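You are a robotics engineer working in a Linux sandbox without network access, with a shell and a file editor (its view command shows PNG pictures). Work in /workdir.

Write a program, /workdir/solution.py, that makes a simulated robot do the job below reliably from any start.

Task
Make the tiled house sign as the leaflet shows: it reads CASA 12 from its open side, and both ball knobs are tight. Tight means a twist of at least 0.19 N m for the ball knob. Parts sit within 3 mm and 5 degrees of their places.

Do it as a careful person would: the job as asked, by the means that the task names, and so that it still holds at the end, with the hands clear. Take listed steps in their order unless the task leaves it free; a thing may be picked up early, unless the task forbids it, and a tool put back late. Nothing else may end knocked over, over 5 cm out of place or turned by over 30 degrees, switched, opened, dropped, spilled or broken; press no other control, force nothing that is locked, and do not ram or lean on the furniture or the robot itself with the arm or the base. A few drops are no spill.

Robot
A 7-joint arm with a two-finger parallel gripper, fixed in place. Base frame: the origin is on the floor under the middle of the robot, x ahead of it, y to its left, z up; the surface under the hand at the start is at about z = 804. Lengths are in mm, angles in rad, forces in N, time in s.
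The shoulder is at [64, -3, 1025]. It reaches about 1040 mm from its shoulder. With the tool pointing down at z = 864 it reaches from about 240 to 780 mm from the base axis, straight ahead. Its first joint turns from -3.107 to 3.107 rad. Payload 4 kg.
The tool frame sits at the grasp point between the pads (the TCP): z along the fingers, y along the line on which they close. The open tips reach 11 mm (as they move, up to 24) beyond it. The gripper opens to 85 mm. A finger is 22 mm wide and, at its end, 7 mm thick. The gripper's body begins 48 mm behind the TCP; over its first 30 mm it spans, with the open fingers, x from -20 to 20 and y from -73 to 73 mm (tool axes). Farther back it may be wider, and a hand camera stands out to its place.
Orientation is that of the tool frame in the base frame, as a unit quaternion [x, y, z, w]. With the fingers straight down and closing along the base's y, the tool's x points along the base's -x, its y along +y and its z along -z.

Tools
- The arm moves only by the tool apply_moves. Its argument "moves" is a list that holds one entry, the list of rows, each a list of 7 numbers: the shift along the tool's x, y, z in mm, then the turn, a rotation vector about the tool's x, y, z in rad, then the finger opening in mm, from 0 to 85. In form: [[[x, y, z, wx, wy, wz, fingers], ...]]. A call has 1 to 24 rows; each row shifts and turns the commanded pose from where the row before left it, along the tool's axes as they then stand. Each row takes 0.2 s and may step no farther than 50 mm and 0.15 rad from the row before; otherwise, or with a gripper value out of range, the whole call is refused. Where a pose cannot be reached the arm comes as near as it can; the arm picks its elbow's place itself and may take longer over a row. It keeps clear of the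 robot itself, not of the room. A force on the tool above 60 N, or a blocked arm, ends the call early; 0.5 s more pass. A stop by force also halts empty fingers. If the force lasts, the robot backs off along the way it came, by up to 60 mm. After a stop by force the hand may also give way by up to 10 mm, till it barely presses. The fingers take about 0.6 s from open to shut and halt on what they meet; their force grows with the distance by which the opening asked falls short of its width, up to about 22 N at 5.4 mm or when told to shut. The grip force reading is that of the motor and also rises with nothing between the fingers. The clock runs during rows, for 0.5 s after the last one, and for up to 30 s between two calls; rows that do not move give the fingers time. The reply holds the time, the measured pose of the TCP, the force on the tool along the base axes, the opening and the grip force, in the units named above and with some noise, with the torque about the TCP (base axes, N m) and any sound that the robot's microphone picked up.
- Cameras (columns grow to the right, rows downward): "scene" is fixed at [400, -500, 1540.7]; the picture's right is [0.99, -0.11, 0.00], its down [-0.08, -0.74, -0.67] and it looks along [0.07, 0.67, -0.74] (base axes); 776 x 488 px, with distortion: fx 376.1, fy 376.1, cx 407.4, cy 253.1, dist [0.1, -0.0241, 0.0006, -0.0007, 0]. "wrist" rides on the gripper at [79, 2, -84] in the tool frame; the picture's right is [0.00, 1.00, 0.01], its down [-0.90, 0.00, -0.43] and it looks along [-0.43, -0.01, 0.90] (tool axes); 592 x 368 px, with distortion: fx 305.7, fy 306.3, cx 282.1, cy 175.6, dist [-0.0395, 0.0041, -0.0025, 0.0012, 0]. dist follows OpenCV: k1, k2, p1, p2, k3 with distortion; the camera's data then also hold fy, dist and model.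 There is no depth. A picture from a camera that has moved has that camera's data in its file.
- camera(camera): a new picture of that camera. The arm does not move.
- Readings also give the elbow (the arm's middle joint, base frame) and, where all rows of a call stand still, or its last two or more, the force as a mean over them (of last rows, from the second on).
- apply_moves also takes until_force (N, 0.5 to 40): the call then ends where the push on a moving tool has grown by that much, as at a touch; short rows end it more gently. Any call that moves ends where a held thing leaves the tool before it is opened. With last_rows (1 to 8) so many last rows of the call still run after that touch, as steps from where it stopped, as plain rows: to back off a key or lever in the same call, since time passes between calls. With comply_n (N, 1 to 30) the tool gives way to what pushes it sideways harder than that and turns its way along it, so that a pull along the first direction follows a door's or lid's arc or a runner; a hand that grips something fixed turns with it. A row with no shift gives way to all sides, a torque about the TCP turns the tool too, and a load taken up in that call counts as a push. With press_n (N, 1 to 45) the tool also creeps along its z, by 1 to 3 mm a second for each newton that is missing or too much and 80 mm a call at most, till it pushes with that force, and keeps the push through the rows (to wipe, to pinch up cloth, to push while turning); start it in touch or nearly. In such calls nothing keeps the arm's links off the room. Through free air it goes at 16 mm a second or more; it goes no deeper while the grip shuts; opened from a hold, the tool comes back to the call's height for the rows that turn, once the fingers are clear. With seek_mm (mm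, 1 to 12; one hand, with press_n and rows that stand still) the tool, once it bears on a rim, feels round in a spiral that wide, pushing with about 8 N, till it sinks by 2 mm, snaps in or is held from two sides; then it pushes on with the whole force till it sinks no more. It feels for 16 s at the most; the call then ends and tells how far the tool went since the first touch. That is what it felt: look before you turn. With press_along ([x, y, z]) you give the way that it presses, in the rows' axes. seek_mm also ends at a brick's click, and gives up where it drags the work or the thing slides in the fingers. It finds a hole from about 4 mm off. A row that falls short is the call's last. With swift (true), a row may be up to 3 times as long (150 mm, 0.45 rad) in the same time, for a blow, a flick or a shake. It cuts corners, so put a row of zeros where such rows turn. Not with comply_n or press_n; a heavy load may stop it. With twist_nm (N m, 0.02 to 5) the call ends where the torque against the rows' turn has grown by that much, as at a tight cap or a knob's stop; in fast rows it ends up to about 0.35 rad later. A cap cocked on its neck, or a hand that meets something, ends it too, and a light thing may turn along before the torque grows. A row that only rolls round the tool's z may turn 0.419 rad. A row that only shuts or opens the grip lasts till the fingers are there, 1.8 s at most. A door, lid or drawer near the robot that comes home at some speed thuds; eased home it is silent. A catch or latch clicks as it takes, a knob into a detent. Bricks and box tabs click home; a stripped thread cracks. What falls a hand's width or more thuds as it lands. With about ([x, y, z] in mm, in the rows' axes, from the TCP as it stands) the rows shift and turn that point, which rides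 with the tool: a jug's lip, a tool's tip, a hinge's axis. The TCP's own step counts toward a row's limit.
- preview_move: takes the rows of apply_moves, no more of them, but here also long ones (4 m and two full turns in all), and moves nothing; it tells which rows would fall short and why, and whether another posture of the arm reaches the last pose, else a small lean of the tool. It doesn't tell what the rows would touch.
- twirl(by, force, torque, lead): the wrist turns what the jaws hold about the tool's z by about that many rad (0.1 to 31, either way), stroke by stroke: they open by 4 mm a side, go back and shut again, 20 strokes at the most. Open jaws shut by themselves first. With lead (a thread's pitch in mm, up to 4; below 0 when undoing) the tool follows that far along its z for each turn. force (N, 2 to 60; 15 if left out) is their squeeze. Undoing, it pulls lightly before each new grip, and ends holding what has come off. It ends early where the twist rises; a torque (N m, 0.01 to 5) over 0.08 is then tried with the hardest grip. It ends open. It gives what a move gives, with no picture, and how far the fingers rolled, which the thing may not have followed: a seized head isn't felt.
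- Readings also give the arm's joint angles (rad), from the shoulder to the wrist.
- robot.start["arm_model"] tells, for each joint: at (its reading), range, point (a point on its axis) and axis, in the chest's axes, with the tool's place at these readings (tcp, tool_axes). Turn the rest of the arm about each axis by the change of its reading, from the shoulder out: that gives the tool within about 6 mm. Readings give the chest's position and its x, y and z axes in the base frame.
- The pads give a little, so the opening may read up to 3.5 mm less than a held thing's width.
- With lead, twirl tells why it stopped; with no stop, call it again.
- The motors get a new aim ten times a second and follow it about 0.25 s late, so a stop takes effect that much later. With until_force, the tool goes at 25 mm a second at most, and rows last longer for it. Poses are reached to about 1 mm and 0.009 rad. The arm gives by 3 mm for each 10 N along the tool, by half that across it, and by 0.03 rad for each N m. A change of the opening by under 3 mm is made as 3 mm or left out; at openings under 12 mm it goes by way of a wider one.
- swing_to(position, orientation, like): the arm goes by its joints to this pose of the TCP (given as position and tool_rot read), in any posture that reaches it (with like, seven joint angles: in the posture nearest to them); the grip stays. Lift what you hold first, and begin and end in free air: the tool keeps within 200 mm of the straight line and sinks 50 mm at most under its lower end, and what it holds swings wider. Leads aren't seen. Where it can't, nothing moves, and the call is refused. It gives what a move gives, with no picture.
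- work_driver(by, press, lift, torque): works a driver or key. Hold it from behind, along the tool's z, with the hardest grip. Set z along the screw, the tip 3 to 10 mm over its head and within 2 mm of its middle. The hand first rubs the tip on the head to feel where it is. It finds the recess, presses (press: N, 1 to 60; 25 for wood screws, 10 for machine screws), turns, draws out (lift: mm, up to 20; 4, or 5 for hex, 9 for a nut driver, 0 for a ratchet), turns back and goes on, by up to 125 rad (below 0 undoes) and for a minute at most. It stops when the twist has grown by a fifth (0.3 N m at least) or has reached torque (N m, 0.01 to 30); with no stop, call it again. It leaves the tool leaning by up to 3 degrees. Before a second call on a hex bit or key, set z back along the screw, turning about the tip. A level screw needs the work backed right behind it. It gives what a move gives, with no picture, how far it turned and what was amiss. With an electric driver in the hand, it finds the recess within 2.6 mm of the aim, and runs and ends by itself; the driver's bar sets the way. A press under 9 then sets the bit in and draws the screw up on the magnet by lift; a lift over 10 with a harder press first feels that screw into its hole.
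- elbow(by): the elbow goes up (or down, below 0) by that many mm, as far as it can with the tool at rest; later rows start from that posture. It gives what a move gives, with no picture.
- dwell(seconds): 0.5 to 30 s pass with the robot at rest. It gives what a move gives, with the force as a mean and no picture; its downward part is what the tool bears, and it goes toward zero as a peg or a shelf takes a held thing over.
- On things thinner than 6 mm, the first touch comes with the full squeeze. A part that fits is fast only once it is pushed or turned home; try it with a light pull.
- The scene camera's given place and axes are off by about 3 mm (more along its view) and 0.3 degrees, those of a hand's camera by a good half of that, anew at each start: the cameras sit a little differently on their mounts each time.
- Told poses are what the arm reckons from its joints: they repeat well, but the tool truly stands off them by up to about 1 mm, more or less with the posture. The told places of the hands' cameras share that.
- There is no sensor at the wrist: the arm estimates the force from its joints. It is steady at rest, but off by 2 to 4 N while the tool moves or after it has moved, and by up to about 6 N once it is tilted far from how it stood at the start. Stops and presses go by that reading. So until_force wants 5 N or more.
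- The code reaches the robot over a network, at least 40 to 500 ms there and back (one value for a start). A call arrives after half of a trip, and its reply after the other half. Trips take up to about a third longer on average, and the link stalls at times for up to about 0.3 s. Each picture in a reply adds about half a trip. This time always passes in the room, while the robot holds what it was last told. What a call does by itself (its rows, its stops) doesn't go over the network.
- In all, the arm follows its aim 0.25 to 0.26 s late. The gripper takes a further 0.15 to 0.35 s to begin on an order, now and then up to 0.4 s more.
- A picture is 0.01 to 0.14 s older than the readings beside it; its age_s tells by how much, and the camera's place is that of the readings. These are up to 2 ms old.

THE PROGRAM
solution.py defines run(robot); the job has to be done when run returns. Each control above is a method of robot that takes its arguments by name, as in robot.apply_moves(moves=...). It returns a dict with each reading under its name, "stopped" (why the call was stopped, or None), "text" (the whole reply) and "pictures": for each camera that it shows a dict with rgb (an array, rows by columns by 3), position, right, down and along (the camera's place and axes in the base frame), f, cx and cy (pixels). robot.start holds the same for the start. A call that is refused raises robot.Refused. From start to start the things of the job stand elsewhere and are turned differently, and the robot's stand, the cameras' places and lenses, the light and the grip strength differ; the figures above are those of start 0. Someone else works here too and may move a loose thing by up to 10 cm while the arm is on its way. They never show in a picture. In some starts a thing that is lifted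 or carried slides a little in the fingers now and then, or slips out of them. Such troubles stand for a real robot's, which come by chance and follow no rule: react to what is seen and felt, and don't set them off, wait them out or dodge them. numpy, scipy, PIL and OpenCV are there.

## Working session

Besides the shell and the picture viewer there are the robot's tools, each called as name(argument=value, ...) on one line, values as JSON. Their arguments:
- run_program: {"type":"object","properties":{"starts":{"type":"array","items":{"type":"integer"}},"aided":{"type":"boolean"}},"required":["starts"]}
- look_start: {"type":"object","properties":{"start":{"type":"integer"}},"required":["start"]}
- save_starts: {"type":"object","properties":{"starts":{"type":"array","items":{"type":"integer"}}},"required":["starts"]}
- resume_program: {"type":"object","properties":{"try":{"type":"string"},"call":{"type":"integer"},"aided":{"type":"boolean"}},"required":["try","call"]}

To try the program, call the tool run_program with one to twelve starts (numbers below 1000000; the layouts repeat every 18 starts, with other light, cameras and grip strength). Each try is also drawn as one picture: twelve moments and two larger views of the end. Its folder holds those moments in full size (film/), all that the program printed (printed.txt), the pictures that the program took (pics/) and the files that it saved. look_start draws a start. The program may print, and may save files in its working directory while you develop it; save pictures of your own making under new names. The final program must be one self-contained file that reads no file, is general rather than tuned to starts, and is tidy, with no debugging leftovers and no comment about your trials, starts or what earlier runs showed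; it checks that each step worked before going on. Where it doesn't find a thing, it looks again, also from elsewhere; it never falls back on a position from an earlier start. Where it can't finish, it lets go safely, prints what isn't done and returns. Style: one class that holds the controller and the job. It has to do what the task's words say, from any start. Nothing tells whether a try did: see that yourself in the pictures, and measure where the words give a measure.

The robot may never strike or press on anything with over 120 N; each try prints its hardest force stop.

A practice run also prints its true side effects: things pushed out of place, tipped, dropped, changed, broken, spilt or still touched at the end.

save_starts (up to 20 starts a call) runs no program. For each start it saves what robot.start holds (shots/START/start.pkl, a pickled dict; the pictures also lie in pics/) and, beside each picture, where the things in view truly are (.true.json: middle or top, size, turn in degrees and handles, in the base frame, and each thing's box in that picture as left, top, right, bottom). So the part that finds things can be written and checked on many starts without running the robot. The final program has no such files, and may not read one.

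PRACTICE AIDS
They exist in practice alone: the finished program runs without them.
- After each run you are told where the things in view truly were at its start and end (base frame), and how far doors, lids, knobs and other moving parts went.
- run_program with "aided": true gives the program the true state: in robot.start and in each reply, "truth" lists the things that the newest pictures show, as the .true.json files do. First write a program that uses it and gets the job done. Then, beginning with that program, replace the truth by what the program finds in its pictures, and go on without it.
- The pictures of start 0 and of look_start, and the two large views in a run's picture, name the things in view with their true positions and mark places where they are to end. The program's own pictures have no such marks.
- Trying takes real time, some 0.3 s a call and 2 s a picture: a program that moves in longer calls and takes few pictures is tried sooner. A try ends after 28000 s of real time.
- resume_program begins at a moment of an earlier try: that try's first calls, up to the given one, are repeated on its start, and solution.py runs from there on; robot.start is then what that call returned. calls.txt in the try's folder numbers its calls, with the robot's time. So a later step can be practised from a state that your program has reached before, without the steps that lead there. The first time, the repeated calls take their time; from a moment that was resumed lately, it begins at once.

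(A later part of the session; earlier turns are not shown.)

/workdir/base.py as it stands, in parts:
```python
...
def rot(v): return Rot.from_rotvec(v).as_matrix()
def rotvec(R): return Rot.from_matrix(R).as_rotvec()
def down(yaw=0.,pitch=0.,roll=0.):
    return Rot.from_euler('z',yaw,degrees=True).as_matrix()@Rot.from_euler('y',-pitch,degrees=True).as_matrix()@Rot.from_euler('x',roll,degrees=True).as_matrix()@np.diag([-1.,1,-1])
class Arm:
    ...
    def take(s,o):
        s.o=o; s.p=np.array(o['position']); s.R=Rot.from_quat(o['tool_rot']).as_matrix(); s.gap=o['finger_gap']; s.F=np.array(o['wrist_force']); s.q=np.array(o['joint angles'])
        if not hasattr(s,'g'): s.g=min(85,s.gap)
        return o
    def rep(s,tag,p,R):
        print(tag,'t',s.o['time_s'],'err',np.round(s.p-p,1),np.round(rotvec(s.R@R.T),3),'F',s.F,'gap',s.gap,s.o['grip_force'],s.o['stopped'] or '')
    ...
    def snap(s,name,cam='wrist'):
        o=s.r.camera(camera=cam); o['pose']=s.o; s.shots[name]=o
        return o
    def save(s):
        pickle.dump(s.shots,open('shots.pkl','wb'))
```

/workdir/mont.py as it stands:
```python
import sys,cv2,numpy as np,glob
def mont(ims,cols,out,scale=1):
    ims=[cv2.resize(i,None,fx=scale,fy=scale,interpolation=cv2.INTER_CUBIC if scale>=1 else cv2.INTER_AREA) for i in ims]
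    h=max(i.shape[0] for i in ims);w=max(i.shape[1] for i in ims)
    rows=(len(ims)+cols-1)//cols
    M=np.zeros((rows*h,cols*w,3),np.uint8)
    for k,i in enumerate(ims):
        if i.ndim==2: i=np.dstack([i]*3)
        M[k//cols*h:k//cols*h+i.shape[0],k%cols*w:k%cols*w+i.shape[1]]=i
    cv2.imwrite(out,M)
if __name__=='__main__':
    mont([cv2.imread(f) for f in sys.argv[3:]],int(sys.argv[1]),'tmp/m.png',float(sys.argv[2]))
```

run_program(starts=[0], aided=true)

```text
start 0: the program ran to its end; ended at 167 s after 91 calls; force stops 0; side effects: none; picture: runs/007_start0/film.png
truly, at the start (base frame, mm): sign frame middle [596.0, 167.0, 854.0], turned -83.0 degrees; letter s tile middle [443.0, 562.0, 850.0], turned 113.0 degrees; lemon tile middle [593.0, -281.0, 850.0], turned -80.0 degrees; number one tile middle [569.0, -159.0, 850.0], turned -80.0 degrees; letter a tile middle [614.0, -233.0, 850.0], turned -85.0 degrees; flower tile middle [519.0, 510.0, 850.0], turned -81.0 degrees; pillar middle [333.0, 508.0, 850.0], turned -15.0 degrees; letter a tile middle [413.0, 511.0, 850.0], turned 104.0 degrees; number two tile middle [483.0, 566.0, 850.0], turned -99.0 degrees; lemon tile middle [495.0, 439.0, 850.0], turned 96.0 degrees; letter c tile middle [499.0, -178.0, 850.0], turned 107.0 degrees; pillar middle [443.0, -210.0, 850.0], turned -154.0 degrees; top rail middle [416.0, 124.0, 839.0], turned 96.0 degrees; ball knob middle [402.0, 425.0, 825.0], turned 51.0 degrees; ball knob middle [432.0, -171.0, 825.0], turned -72.0 degrees; left tile rack middle [428.0, 501.0, 819.0], turned -84.0 degrees
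truly, at the end (base frame, mm): sign frame middle [596.0, 167.0, 854.0], turned -83.0 degrees; letter s tile middle [443.0, 562.0, 850.0], turned 113.0 degrees; lemon tile middle [593.0, -281.0, 850.0], turned -80.0 degrees; number one tile middle [569.0, -159.0, 850.0], turned -80.0 degrees; letter a tile middle [614.0, -233.0, 850.0], turned -85.0 degrees; flower tile middle [519.0, 510.0, 850.0], turned -81.0 degrees; pillar middle [333.0, 508.0, 850.0], turned -15.0 degrees; letter a tile middle [413.0, 511.0, 850.0], turned 104.0 degrees; number two tile middle [483.0, 566.0, 850.0], turned -99.0 degrees; lemon tile middle [495.0, 439.0, 850.0], turned 96.0 degrees; letter c tile middle [499.0, -178.0, 850.0], turned 107.0 degrees; pillar middle [443.0, -210.0, 850.0], turned -154.0 degrees; top rail middle [416.0, 124.0, 839.0], turned 96.0 degrees; ball knob middle [402.0, 425.0, 825.0], turned 51.0 degrees; ball knob middle [432.0, -171.0, 825.0], turned -72.0 degrees; sign leaflet middle [759.0, 146.0, 937.0], turned -84.0 degrees
 0.001]
wrist_force: [0.1, 0.2, -0.5]
moment: [-0.11, -0.09, -0.25]
finger_gap: 85.2
grip_force: 0.0
joint angles: [0.312, 0.621, 0.042, 1.134, -0.024, 1.389, -1.723]
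elbow: [295.0, 70.0, 1367.0]
chest position: [-0.1, -0.0, 1024.9]
chest axes: [[1.0, 0.0, 0.0], [0.0, 1.0, 0.0], [0.0, 0.0, 1.0]]
dwell t 13.8 err [ 0.3  0.2 -0.4] [-0.     0.003 -0.001] F [ 0.4  0.1 -0.3] gap 85.2 0.1 
go t 14.6 err [0.2 0.2 0.8] [-0.     0.003 -0.001] F [ 0.7  0.2 -1. ] gap 85.2 0.2 
go t 15.4 err [ 0.  -0.8  0. ] [-0.001 -0.007 -0.001] F [ 0.7  0.7 -1.7] gap 85.2 0.1 
go t 16.2 err [-1.   0.4 -0.1] [-0.     0.003 -0.001] F [ 0.1  0.9 -1.8] gap 85.2 0.0 
go t 17.0 err [0.6 0.3 0.1] [-0.     0.003 -0.001] F [-0.7  0.6 -0.7] gap 85.2 0.0 
go t 17.8 err [-0.1 -0.4 -0.5] [-0.     0.003 -0.001] F [-0.3  1.   0.3] gap 85.2 0.1 
go t 18.5 err [ 0.2 -0.2  0.1] [-0.001 -0.007 -0.001] F [-1.6  0.8  0.6] gap 85.2 0.1 
go t 19.3 err [-0.1  0.3 -0.4] [-0.     0.003 -0.001] F [ 0.4  0.8 -0.9] gap 85.2 0.0 
go t 20.1 err [-0.2  0.3 -0.3] [-0.     0.003 -0.001] F [ 0.4  0.9 -0.9] gap 85.2 0.1 
go t 20.9 err [-0.1  0.2  1.1] [-0.001 -0.007  0.001] F [-0.5  0.7 -1.3] gap 85.2 0.1 
[0.3, 0, 0] t 21.7 err [0.2 0.  0.7] [-0.001 -0.007  0.001] F [-0.6  0.5 -1.4] gap 85.2 0.1 
[0.3, 0, 0] t 22.5 err [ 1.4 -0.1  0.6] [-0.001 -0.007  0.001] F [-1.5  1.5 -1.4] gap 85.2 0.0 
[0.3, 0, 0] t 23.3 err [ 1.3 -0.1  0.6] [-0.001 -0.007  0.001] F [-1.5  1.8 -1.3] gap 85.2 0.1 
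[-0.3, 0, 0] t 24.1 err [ 1.3 -0.1  0.6] [-0.001 -0.007  0.001] F [-1.2  1.8 -1.3] gap 85.2 0.0 
[-0.3, 0, 0] t 24.9 err [ 1.3 -0.1  0.6] [-0.001 -0.007  0.001] F [-1.4  1.6 -1.2] gap 85.2 0.1 
[-0.3, 0, 0] t 25.7 err [0.1 0.  0.8] [-0.001 -0.007  0.001] F [-1.   2.1 -0.9] gap 85.2 0.1 
[0, 0.3, 0] t 26.5 err [0.2 0.  0.7] [-0.001 -0.007  0.001] F [-1.1  2.2 -1. ] gap 85.2 0.0 
[0, 0.3, 0] t 27.3 err [0.2 0.  0.7] [-0.001 -0.007  0.001] F [-0.8  2.1 -0.7] gap 85.2 0.0 
[0, 0.3, 0] t 28.1 err [0.4 1.3 0.8] [-0.001 -0.007  0.001] F [-0.8  1.6 -0.3] gap 85.2 0.1 
[0, -0.3, 0] t 28.9 err [0.4 0.  0.4] [-0.001 -0.007  0.001] F [ 0.3  1.2 -0.7] gap 85.2 0.1 
[0, -0.3, 0] t 29.7 err [0.4 0.2 0.7] [-0.001 -0.007  0.001] F [ 0.   1.2 -0.6] gap 85.2 0.0 
[0, -0.3, 0] t 30.5 err [0.4 0.2 0.6] [-0.001 -0.007  0.001] F [ 0.1  1.3 -0.6] gap 85.2 0.0 
85 85.2 0.1 31.2
60 60.1 0.0 32.6
40 40.0 0.1 33.9
26 26.0 0.1 35.2
18 18.0 0.0 36.6
12 12.1 0.0 37.7
7 5.9 0.0 38.8
0 0.0 16.9 40.0
go t 41.9 err [0. 0. 0.] [0. 0. 0.] F [ 0.   1.3 -0.6] gap 84.9 0.0
```

```bash
cd /workdir; head -5 runs/007_start0/printed.txt; sed -n 38,60p runs/007_start0/calls.txt | tr '\n' ';'; ls -la --time-style=full-iso runs/007_start0 solution.py| head -20; python3 -c "
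from mont import *
import pickle
d=pickle.load(open('runs/007_start0/shots.pkl','rb'))
print(list(d))
g=lambda k:(255*(d[k]['pictures']['wrist']['rgb'][::-1,::-1,::-1]/255.)**.6).astype(np.uint8)
mont([g(k) for k in 'abcegi' if k in d],2,'tmp/m.png',1.4)"
```

```text
swing t 12.2 err [ 0.3  0.2 -0.5] [-0.     0.003 -0.001] F [ 0.1  0.2 -0.5] gap 85.2 0.0 
   dq [ 0.02  0.    0.05 -0.   -0.03  0.    0.02] fk [-0.3 -0.5  0.3]
time_s: 12.2
position: [590.3, 160.2, 999.5]
tool_rot: [0.749, -0.663, -0.001, 0.001]
38 40.0 s apply_moves;39 40.1 s camera;40 41.9 s apply_moves;41 43.1 s apply_moves;42 44.8 s swing_to;43 45.8 s apply_moves;44 45.9 s camera;45 46.9 s apply_moves;46 56.7 s swing_to;47 57.7 s apply_moves;48 57.8 s camera;49 58.8 s apply_moves;50 64.1 s swing_to;51 65.1 s apply_moves;52 65.2 s camera;53 66.2 s apply_moves;54 75.0 s swing_to;55 76.0 s apply_moves;56 76.0 s camera;57 77.1 s apply_moves;58 90.5 s swing_to;59 91.5 s apply_moves;60 91.6 s camera;-rw-r--r-- 1 agent agent 5581 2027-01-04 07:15:39.724351552 +0000 solution.py

runs/007_start0:
total 16916
drwxr-xr-x 4 agent agent     4096 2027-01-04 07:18:15.917801964 +0000 .
drwxr-xr-x 6 agent agent     4096 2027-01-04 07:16:08.273797299 +0000 ..
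-rw-r--r-- 1 agent agent     1870 1970-01-01 00:00:00.000000000 +0000 calls.txt
drwxr-xr-x 2 agent agent     4096 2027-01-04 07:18:15.905801964 +0000 film
-rw-r--r-- 1 agent agent  1631992 1970-01-01 00:00:00.000000000 +0000 film.png
drwxr-xr-x 2 agent agent     4096 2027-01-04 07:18:08.920908049 +0000 pics
-rw-r--r-- 1 agent agent     2738 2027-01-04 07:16:39.772089473 +0000 printed.txt
-rw-r--r-- 1 agent agent 15650856 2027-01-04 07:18:08.933801709 +0000 shots.pkl
-rw-r--r-- 1 agent agent     5581 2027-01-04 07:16:08.277797299 +0000 solution.py
['start', 'g85', 'g60', 'g40', 'g26', 'g18', 'g12', 'g7', 'g0', 'a', 'b', 'c', 'd', 'e', 'f', 'g', 'h', 'i', 'j', 'k', 'l', 'm']
```

View /workdir/tmp/m.png

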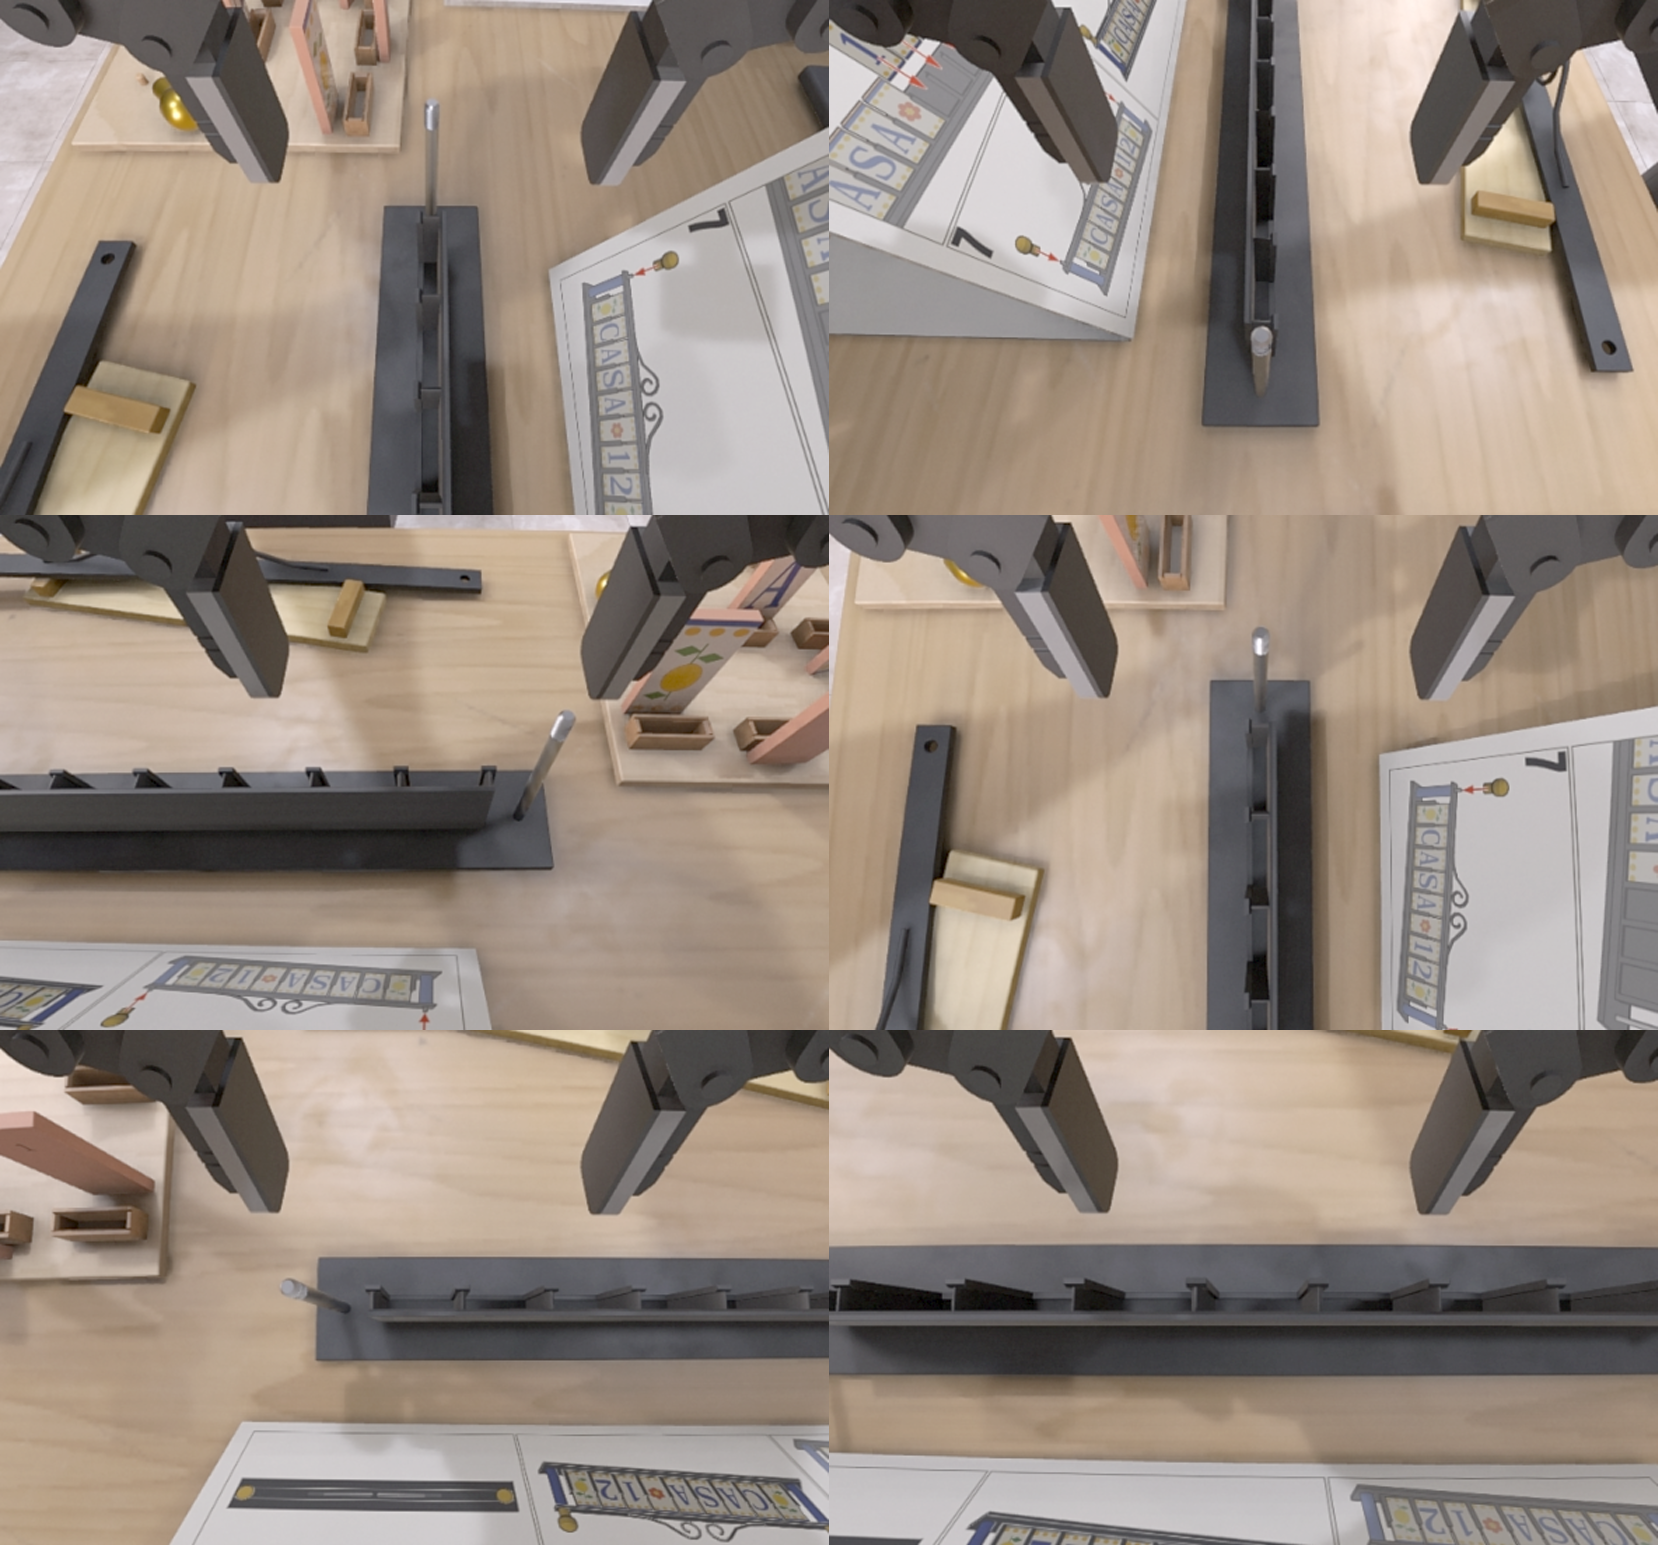

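```bash
cd /workdir
cat >> base.py <<'EOF'
    def unwrapped(s,p,R):
        z=R[:,2]; ax=np.cross([0,0,-1.],z); n=np.linalg.norm(ax)
        sw=ax/max(n,1e-9)*np.arctan2(n,-z[2])
        x=rot(-sw)@R[:,0]; h=np.arctan2(-x[1],-x[0])
        w=p-310*z; az=np.arctan2(w[1],w[0]-60)
        return az+(h-az)%(2*np.pi),sw
    def travel(s,p,R,g=None):
        p=np.array(p,float)
        if g is not None: s.g=g
        h0,s0=s.unwrapped(s.p,s.R); h1,s1=s.unwrapped(p,R)
        n=int(max(1,np.ceil(np.linalg.norm(p-s.p)/45),np.ceil((abs(h1-h0)+np.linalg.norm(s1-s0))/.145)))
        rows=[];Rk=s.R;d=(p-s.p)/n
        for k in range(1,n+1):
            Rn=rot(s0+(s1-s0)*k/n)@down(np.degrees(h0+(h1-h0)*k/n))
            rows.append([*map(float,Rk.T@d),*map(float,rotvec(Rk.T@Rn)),float(s.g)]); Rk=Rn
        for k in range(0,len(rows),24):
            o=s.take(s.r.apply_moves(moves=[rows[k:k+24]]))
            if o['stopped'] or 'short' in o['text']: print(o['text']); break
        if np.linalg.norm(s.p-p)>3 or abs(s.q[2])>.5: s.rep('travel',p,R); print(np.round(p),s.q)
    def view(s,name,cam,yaw,pitch,g=None):
        R=down(yaw,pitch); s.travel(np.array(cam)-R@s.cam_t,R,g); return s.snap(name)
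EOF
cat base.py > solution.py; cat >> solution.py <<'EOF'
def run(robot):
    a=Arm(robot)
    ys=[-330,-130,70,270,470]
    if a.p[1]>70: ys=ys[::-1]
    T={}
    for k,y in enumerate(ys):
        o=a.view('over%d'%k,[470+60*(k%2),y,1200],180,-25,85)
        for t in o['truth']: T[(t['name'],round(t['centre'][0]/30),round(t['centre'][1]/30))]=t
    T=list(T.values())
    fr=[t for t in T if t['name']=='sign frame'][0]; z=fr['foot_top_z'][0]
    for side in ([1,-1] if ys[-1]>0 else [-1,1]):
        tl=[t for t in T if t['name'].endswith('tile') and (t['centre'][1]-fr['centre'][1])*side>0]
        c=np.mean([t['centre'] for t in tl],0); c[2]=z
        a.view('rack%d_0'%side,c+[130,0,260],180,-5)
        a.view('rack%d_1'%side,c+[0,30*side,290],-90*side,-15)
        a.view('rack%d_2'%side,c+[-130,50*side,250],-35*side,10)
        for k,t in enumerate(tl[:2]):
            h=t['yaw'] if np.sin(np.radians(t['yaw']))*side<0 else t['yaw']+180
            u=np.array([np.cos(np.radians(h)),np.sin(np.radians(h)),0])
            a.travel(np.array(t['centre'])+[0,0,110]+45*u,down(h),85); a.snap('tile%d_%d'%(side,k))
        a.travel(np.array(t['centre'])+[0,0,80],down(h),22); a.snap('hover%d'%side)
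        a.travel(a.p+[0,0,30],a.R,85)
        for t in T:
            if t['name'] in('ball knob','pillar') and (t['centre'][1]-fr['centre'][1])*side>0:
                a.view(t['name']+str(side),[t['centre'][0],t['centre'][1]+40*side,z+230],-90*side,0)
        rl=[t for t in T if t['name']=='top rail'][0]
        a.view('rail%d'%side,[rl['centre'][0]+30,rl['centre'][1]+130*side,z+230],180,0)
        a.view('frame%d'%side,[fr['centre'][0]-40,fr['centre'][1]+190*side,z+240],-90*side,0)
    print(a.q)
    a.save()
EOF
```

```text
(no output)
```

run_program(starts=[1,2,3], aided=true)

```text
start 1: the program ran to its end; ended at 71 s after 53 calls; force stops 0; side effects: none; picture: runs/008_start1/film.png
truly, at the start (base frame, mm): sign frame middle [662.0, 38.0, 859.0], turned -97.0 degrees; letter s tile middle [589.0, 355.0, 854.0], turned -74.0 degrees; lemon tile middle [596.0, -287.0, 854.0], turned 109.0 degrees; number one tile middle [494.0, -269.0, 854.0], turned 117.0 degrees; letter a tile middle [680.0, 369.0, 854.0], turned -73.0 degrees; flower tile middle [580.0, -241.0, 854.0], turned -76.0 degrees; pillar middle [486.0, 357.0, 855.0], turned 160.0 degrees; letter a tile middle [645.0, -354.0, 854.0], turned -76.0 degrees; number two tile middle [684.0, 313.0, 854.0], turned 107.0 degrees; lemon tile middle [583.0, 416.0, 854.0], turned 105.0 degrees; letter c tile middle [648.0, 440.0, 854.0], turned -73.0 degrees; pillar middle [443.0, -319.0, 855.0], turned 93.0 degrees; top rail middle [520.0, -14.0, 843.0], turned -120.0 degrees; ball knob middle [645.0, 285.0, 829.0], turned 54.0 degrees; ball knob middle [563.0, -322.0, 829.0], turned -170.0 degrees; left tile rack middle [589.0, 355.0, 824.0], turned -74.0 degrees
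truly, at the end (base frame, mm): sign frame middle [662.0, 38.0, 859.0], turned -97.0 degrees; letter s tile middle [589.0, 355.0, 854.0], turned -74.0 degrees; lemon tile middle [596.0, -287.0, 854.0], turned 109.0 degrees; number one tile middle [494.0, -269.0, 854.0], turned 117.0 degrees; letter a tile middle [680.0, 369.0, 854.0], turned -73.0 degrees; flower tile middle [580.0, -241.0, 854.0], turned -76.0 degrees; pillar middle [486.0, 357.0, 855.0], turned 160.0 degrees; letter a tile middle [645.0, -354.0, 854.0], turned -76.0 degrees; number two tile middle [684.0, 313.0, 854.0], turned 107.0 degrees; lemon tile middle [583.0, 416.0, 854.0], turned 105.0 degrees; letter c tile middle [648.0, 440.0, 854.0], turned -73.0 degrees; pillar middle [443.0, -319.0, 855.0], turned 93.0 degrees; top rail middle [520.0, -14.0, 843.0], turned -120.0 degrees; ball knob middle [645.0, 285.0, 829.0], turned 54.0 degrees; ball knob middle [563.0, -322.0, 829.0], turned -170.0 degrees; rail rest middle [503.0, 14.0, 818.0], turned -101.0 degrees
the shoulder); short by 20.0 mm and 0.0 rad)
joints allow a turn about the tool's z of: [4.538, -1.571]
chest position: [0.0, -0.2, 1025.1]
chest axes: [[1.0, 0.0, 0.0], [0.0, 1.0, 0.0], [0.0, 0.0, 1.0]]
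travel t 54.9 err [-20.   -2.9   0.2] [ 0.003 -0.002 -0.003] F [ 1.9  0.3 -2.1] gap 85.3 0.1 
[693. 326. 964.] [ 0.504  1.201  0.866  0.044 -0.855  1.909  1.395]
time_s: 56.9
position: [673.3, 330.4, 958.8]
tool_rot: [0.593, 0.805, 0.004, 0.002]
wrist_force: [0.3, -0.7, -2.4]
moment: [-0.18, -0.28, 0.03]
finger_gap: 22.1
grip_force: 0.0
joint angles: [0.506, 1.213, 0.864, 0.024, -0.857, 1.904, 1.384]
elbow: [409.9, 186.1, 1167.1]
out of reach, approached as far as the arm can: row 1 (row 1: joint 4 at its end (1 is at the shoulder); short by 19.0 mm and 0.0 rad)
joints allow a turn about the tool's z of: [4.538, -1.571]
chest position: [0.0, -0.2, 1025.1]
chest axes: [[1.0, 0.0, 0.0], [0.0, 1.0, 0.0], [0.0, 0.0, 1.0]]
travel t 56.9 err [ -6.7 -38.6  24.8] [ 0.004 -0.008  0.004] F [ 0.3 -0.7 -2.4] gap 22.1 0.0 
[680. 369. 934.] [ 0.506  1.213  0.864  0.024 -0.857  1.904  1.384]
time_s: 59.0
position: [671.7, 329.3, 968.5]
tool_rot: [0.593, 0.805, 0.007, 0.003]
wrist_force: [0.7, -1.4, -2.3]
moment: [-0.11, -0.19, 0.03]
finger_gap: 85.3
grip_force: 0.0
joint angles: [0.508, 1.199, 0.862, 0.026, -0.853, 1.911, 1.386]
elbow: [407.8, 185.2, 1172.9]
out of reach, approached as far as the arm can: row 1 (row 1: joint 4 at its end (1 is at the shoulder); short by 21.0 mm and 0.0 rad)
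joints allow a turn about the tool's z of: [4.538, -1.571]
chest position: [0.0, -0.2, 1025.1]
chest axes: [[1.0, 0.0, 0.0], [0.0, 1.0, 0.0], [0.0, 0.0, 1.0]]
travel t 59.0 err [ -1.6  -1.1 -20.3] [ 0.004 -0.005  0.   ] F [ 0.7 -1.4 -2.3] gap 85.3 0.0 
[673. 330. 989.] [ 0.508  1.199  0.862  0.026 -0.853  1.911  1.386]
travel t 62.2 err [-0.3  0.6 -0.7] [ 0.003  0.    -0.003] F [1.  1.4 0.5] gap 85.3 0.0 
[479. 317. 957.] [ 1.189  0.742  1.035  1.375 -0.637  1.374  1.414]
travel t 64.4 err [-0.9  0.9  0.5] [ 0.     0.    -0.001] F [ 0.8 -0.9 -0.6] gap 85.3 0.0 
[638. 245. 957.] [ 0.721  0.946  0.937  0.862 -0.714  1.587  1.506]
travel t 67.3 err [0.2 0.3 1.8] [0.    0.    0.002] F [ 1.7  0.6 -0.7] gap 85.3 0.0 
[470. 123. 957.] [ 1.136  0.754  1.48   1.726 -0.764  1.396  0.478]
travel t 70.9 err [ 0.7 -1.1 -0.7] [-0.008 -0.    -0.003] F [ 0.6 -0.1 -2.5] gap 85.3 0.0 
[615. 148. 967.] [ 0.686  0.819  0.953  1.131 -0.632  1.478  1.716]
[ 0.686  0.819  0.953  1.131 -0.632  1.478  1.716]

start 2: the program ran to its end; ended at 77 s after 53 calls; force stops 0; side effects: none; picture: runs/008_start2/film.png
truly, at the start (base frame, mm): sign frame middle [654.0, 73.0, 849.0], turned 85.0 degrees; letter s tile middle [618.0, 373.0, 844.0], turned 87.0 degrees; lemon tile middle [533.0, -231.0, 844.0], turned -81.0 degrees; number one tile middle [634.0, -181.0, 844.0], turned -97.0 degrees; letter a tile middle [630.0, -255.0, 844.0], turned -82.0 degrees; flower tile middle [525.0, 422.0, 844.0], turned 94.0 degrees; pillar middle [471.0, 506.0, 845.0], turned 5.0 degrees; letter a tile middle [530.0, 507.0, 844.0], turned 91.0 degrees; number two tile middle [626.0, 505.0, 844.0], turned 87.0 degrees; lemon tile middle [624.0, -310.0, 844.0], turned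 84.0 degrees; letter c tile middle [602.0, 426.0, 844.0], turned -114.0 degrees; pillar middle [454.0, -253.0, 845.0], turned -131.0 degrees; top rail middle [463.0, 86.0, 838.0], turned 98.0 degrees; ball knob middle [534.0, 343.0, 813.0], turned -157.0 degrees; ball knob middle [407.0, -288.0, 811.0], turned 153.0 degrees; rail rest middle [454.0, 93.0, 808.0], turned -87.0 degrees
truly, at the end (base frame, mm): sign frame middle [654.0, 73.0, 849.0], turned 85.0 degrees; letter s tile middle [618.0, 373.0, 844.0], turned 87.0 degrees; lemon tile middle [533.0, -231.0, 844.0], turned -81.0 degrees; number one tile middle [634.0, -181.0, 844.0], turned -97.0 degrees; letter a tile middle [630.0, -255.0, 844.0], turned -82.0 degrees; flower tile middle [525.0, 422.0, 844.0], turned 94.0 degrees; pillar middle [471.0, 506.0, 845.0], turned 5.0 degrees; letter a tile middle [530.0, 507.0, 844.0], turned 91.0 degrees; number two tile middle [626.0, 505.0, 844.0], turned 87.0 degrees; lemon tile middle [624.0, -310.0, 844.0], turned 84.0 degrees; letter c tile middle [602.0, 426.0, 844.0], turned -114.0 degrees; pillar middle [454.0, -253.0, 845.0], turned -131.0 degrees; top rail middle [463.0, 86.0, 838.0], turned 98.0 degrees; ball knob middle [534.0, 343.0, 813.0], turned -157.0 degrees; ball knob middle [407.0, -288.0, 811.0], turned 153.0 degrees; sign leaflet middle [816.0, 89.0, 931.0], turned -92.0 degrees
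 F [-0.4 -0.5 -0.5] gap 85.2 0.0 
[ 495.  266. 1090.] [ 0.319  0.272 -0.52   1.529  0.494  1.103 -0.96 ]
travel t 23.1 err [ 0.6 -2.2  1.5] [-0.001 -0.001  0.   ] F [ 0.4 -0.1 -1.2] gap 85.2 0.1 
[ 602. -221.  987.] [ 0.119  0.726  0.782  1.175 -0.269  1.279 -1.021]
travel t 26.2 err [-0.2  0.5 -0.4] [ 0.005 -0.002 -0.001] F [-1.2 -0.4  0.4] gap 85.2 0.0 
[ 548. -239.  979.] [-0.075  0.653  0.862  1.363 -0.679  1.347 -1.548]
travel t 29.1 err [-0.3 -0.3 -0.4] [-0.003  0.003 -0.001] F [ 1.1 -1.7 -0.3] gap 85.2 0.1 
[ 526. -187.  954.] [ 0.023  0.59   0.677  1.461 -0.375  1.227 -0.716]
travel t 31.6 err [-0.5 -1.2  1.3] [ 0.001 -0.001  0.003] F [ 0.4 -0.3 -0.2] gap 85.2 0.2 
[ 639. -136.  954.] [ 0.066  0.808  0.691  1.054 -0.485  1.428 -1.162]
travel t 34.3 err [ 0.6  2.  -0.4] [ 0.001  0.001 -0.001] F [ 0.2 -2.2 -0.2] gap 21.6 0.1 
[ 634. -181.  924.] [-0.01   0.85   0.674  1.073 -0.501  1.372 -1.091]
travel t 36.3 err [-0.5 -0.1 -0.2] [-0.002 -0.001 -0.003] F [ 1.1 -0.5 -1.2] gap 85.2 0.2 
[ 635. -179.  954.] [-0.016  0.826  0.681  1.019 -0.485  1.438 -1.11 ]
travel t 38.2 err [-0.2 -0.4  0.3] [0.001 0.001 0.003] F [-0.5 -0.6 -0.7] gap 85.2 0.0 
[ 450. -215.  944.] [-0.017  0.483  0.726  1.681 -0.354  1.114 -0.723]
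travel t 39.7 err [0.2 0.4 0.1] [ 0.003 -0.     0.003] F [-0.4 -2.7 -1.1] gap 85.2 0.1 
[ 404. -250.  944.] [-0.112  0.44   0.74   1.751 -0.333  1.084 -0.604]
travel t 46.3 err [ 0.6 -1.6  0.4] [ 0.001  0.001 -0.007] F [-1.2 -0.7 -2.5] gap 85.2 0.1 
[610. -39. 954.] [ 0.26   0.7    0.648  1.251 -0.414  1.323 -1.203]
time_s: 51.1
position: [636.8, 422.1, 967.9]
tool_rot: [0.998, -0.034, 0.046, -0.005]
wrist_force: [-2.2, -1.5, -0.9]
moment: [0.22, -0.34, -0.18]
finger_gap: 85.2
grip_force: 0.2
joint angles: [0.661, 1.197, 0.367, 0.045, -0.307, 1.824, -0.695]
elbow: [372.9, 235.9, 1176.0]
out of reach, approached as far as the arm can: row 12 (row 12: joint 4 at its end (1 is at the shoulder); short by 21.0 mm and 0.07 rad)
joints allow a turn about the tool's z of: [2.269, -3.665]
chest position: [-0.2, -0.2, 1024.8]
chest axes: [[1.0, 0.0, 0.0], [0.0, 1.0, 0.0], [0.0, 0.0, 1.0]]
travel t 51.1 err [ -3.3 -21.    0.5] [ 0.013 -0.005 -0.068] F [-2.2 -1.5 -0.9] gap 85.2 0.2 
[640. 443. 967.] [ 0.661  1.197  0.367  0.045 -0.307  1.824 -0.695]
travel t 73.5 err [-0.3  0.8  0.5] [-0.004  0.002  0.   ] F [ 0.6 -1.9 -1.7] gap 85.2 0.0 
[415. 212. 944.] [ 0.918  0.379  0.517  1.778 -0.209  1.042 -0.326]
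[ 0.379  0.733  0.127  1.077 -0.086  1.339  1.307]

start 3: the program ran to its end; ended at 62 s after 53 calls; force stops 0; side effects: none; picture: runs/008_start3/film.png
truly, at the start (base frame, mm): sign frame middle [533.0, 135.0, 849.0], turned -83.0 degrees; letter s tile middle [532.0, -290.0, 845.0], turned -84.0 degrees; lemon tile middle [393.0, 448.0, 845.0], turned 79.0 degrees; number one tile middle [503.0, -148.0, 845.0], turned 84.0 degrees; letter a tile middle [466.0, 447.0, 845.0], turned -85.0 degrees; flower tile middle [422.0, 526.0, 845.0], turned -84.0 degrees; pillar middle [331.0, 481.0, 845.0], turned 38.0 degrees; letter a tile middle [416.0, -169.0, 845.0], turned -86.0 degrees; number two tile middle [500.0, 533.0, 845.0], turned -92.0 degrees; lemon tile middle [460.0, 399.0, 845.0], turned 72.0 degrees; letter c tile middle [511.0, -248.0, 845.0], turned -95.0 degrees; pillar middle [362.0, -187.0, 845.0], turned 108.0 degrees; top rail middle [374.0, 110.0, 838.0], turned -93.0 degrees; ball knob middle [295.0, 369.0, 814.0], turned -108.0 degrees; ball knob middle [449.0, -301.0, 820.0], turned 96.0 degrees; rail rest middle [379.0, 125.0, 808.0], turned -86.0 degrees
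truly, at the end (base frame, mm): sign frame middle [533.0, 135.0, 849.0], turned -83.0 degrees; letter s tile middle [532.0, -290.0, 845.0], turned -84.0 degrees; lemon tile middle [393.0, 448.0, 845.0], turned 79.0 degrees; number one tile middle [503.0, -148.0, 845.0], turned 84.0 degrees; letter a tile middle [466.0, 447.0, 845.0], turned -85.0 degrees; flower tile middle [422.0, 526.0, 845.0], turned -84.0 degrees; pillar middle [331.0, 481.0, 845.0], turned 38.0 degrees; letter a tile middle [416.0, -169.0, 845.0], turned -86.0 degrees; number two tile middle [500.0, 533.0, 845.0], turned -92.0 degrees; lemon tile middle [460.0, 399.0, 845.0], turned 72.0 degrees; letter c tile middle [511.0, -248.0, 845.0], turned -95.0 degrees; pillar middle [362.0, -187.0, 845.0], turned 108.0 degrees; top rail middle [374.0, 110.0, 838.0], turned -93.0 degrees; ball knob middle [295.0, 369.0, 814.0], turned -108.0 degrees; ball knob middle [449.0, -301.0, 820.0], turned 96.0 degrees; sign leaflet middle [683.0, 154.0, 932.0], turned -83.0 degrees
travel t 11.6 err [-0.4 -0.8  0. ] [ 0.002  0.001 -0.002] F [-0.5  0.   0.1] gap 85.2 0.1 
[ 491. -133. 1089.] [ 0.115  0.047  0.574  1.773 -0.262  0.948  0.562]
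travel t 13.3 err [1.3 0.3 1. ] [0.004 0.001 0.001] F [ 1.9  1.1 -0.3] gap 85.2 0.0 
[ 431. -333. 1089.] [-0.377  0.288  0.771  1.543 -0.627  1.243  1.271]
travel t 15.1 err [-0.3  1.7 -1.2] [-0.006  0.001  0.004] F [ 1.1  1.2 -0.9] gap 85.2 0.1 
[ 546. -217.  968.] [-0.002  0.599  0.742  1.428 -0.468  1.208  0.798]
travel t 18.5 err [ 0.1 -1.7  0.4] [ 0.002 -0.005 -0.004] F [0.3 0.6 0.6] gap 85.2 0.0 
[ 488. -186.  986.] [ 0.548  0.668  1.358  1.653 -0.497  1.173 -0.721]
travel t 21.2 err [ 0.3  0.5 -0.2] [-0.001  0.002  0.003] F [ 0.8 -1.  -1.6] gap 85.2 0.0 
[ 437. -207.  980.] [ 0.262  0.623  1.417  1.754 -0.801  1.393 -1.201]
travel t 23.9 err [-1.2 -0.4 -0.1] [-0.001  0.001 -0.001] F [ 1.   1.  -0.9] gap 85.2 0.1 
[ 527. -245.  955.] [ 0.068  0.764  1.075  1.37  -0.665  1.389 -0.469]
travel t 25.4 err [ 0.3 -0.6  0.4] [-0.002 -0.007 -0.001] F [ 1.1  1.1 -0.3] gap 85.2 0.1 
[ 508. -103.  955.] [ 0.497  0.679  1.234  1.63  -0.665  1.309 -0.831]
travel t 27.0 err [ 0.1 -0.3 -0.8] [0.002 0.007 0.001] F [0.3 0.  0.1] gap 22.4 0.0 
[ 503. -148.  925.] [ 0.361  0.726  1.173  1.644 -0.695  1.258 -0.721]
travel t 28.4 err [-0.9  0.4  0.9] [-0.     0.    -0.001] F [-1.1 -0.2 -0.8] gap 85.2 0.0 
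[ 503. -148.  954.] [ 0.37   0.684  1.196  1.595 -0.649  1.323 -0.757]
travel t 29.8 err [ 0.4 -0.3 -1. ] [-0.    -0.003  0.006] F [ 2.1  0.3 -0.5] gap 85.2 0.1 
[ 359. -145.  945.] [ 0.578  0.414  1.384  2.042 -0.471  1.066 -0.536]
travel t 31.3 err [-0.7 -1.1  0.2] [ 0.006  0.003 -0.003] F [ 0.5  1.3 -0.8] gap 85.2 0.1 
[ 446. -259.  945.] [ 0.084  0.674  1.148  1.62  -0.637  1.279 -0.396]
travel t 34.2 err [ 0.7  1.9 -1. ] [-0.006 -0.002  0.   ] F [ 0.4 -0.6 -0.7] gap 85.2 0.1 
[322. -23. 945.] [ 0.766  0.017  0.871  2.217 -0.009  0.911  0.11 ]
travel t 37.1 err [ 0.3 -1.  -0.5] [ 0.     0.003 -0.006] F [0.3 1.  0. ] gap 85.2 0.1 
[490.  27. 955.] [ 0.785  0.56   1.121  1.719 -0.536  1.21  -1.103]
travel t 40.2 err [-2.  -0.1 -0. ] [-0.002 -0.001  0.004] F [ 0.1  0.1 -0.8] gap 85.2 0.0 
[503. 468. 968.] [ 1.08   0.878  0.653  0.85  -0.431  1.463 -0.607]
travel t 58.9 err [-0.6  0.7  0.5] [ 0.002 -0.002  0.004] F [ 0.6  0.4 -1.2] gap 85.2 0.0 
[322. 237. 945.] [ 1.306  0.257  0.703  1.972 -0.201  0.979 -0.503]
[ 0.719  0.534  0.349  1.461 -0.19   1.18   1.225]
```

```bash
cd /workdir
python3 -c "
from mont import *
import pickle
ims=[]
for s in (1,2,3):
    d=pickle.load(open(f'runs/008_start{s}/shots.pkl','rb'))
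    g=lambda k:d[k]['pictures']['wrist']['rgb'][:,:,::-1]
    ims.append([g(k) for k in ['over1','over3','rack1_0','rack1_1','rack1_2']])
mont([ims[j][i] for i in range(5) for j in range(3)],3,'tmp/m.png',1.)"
```

```text
(no output)
```

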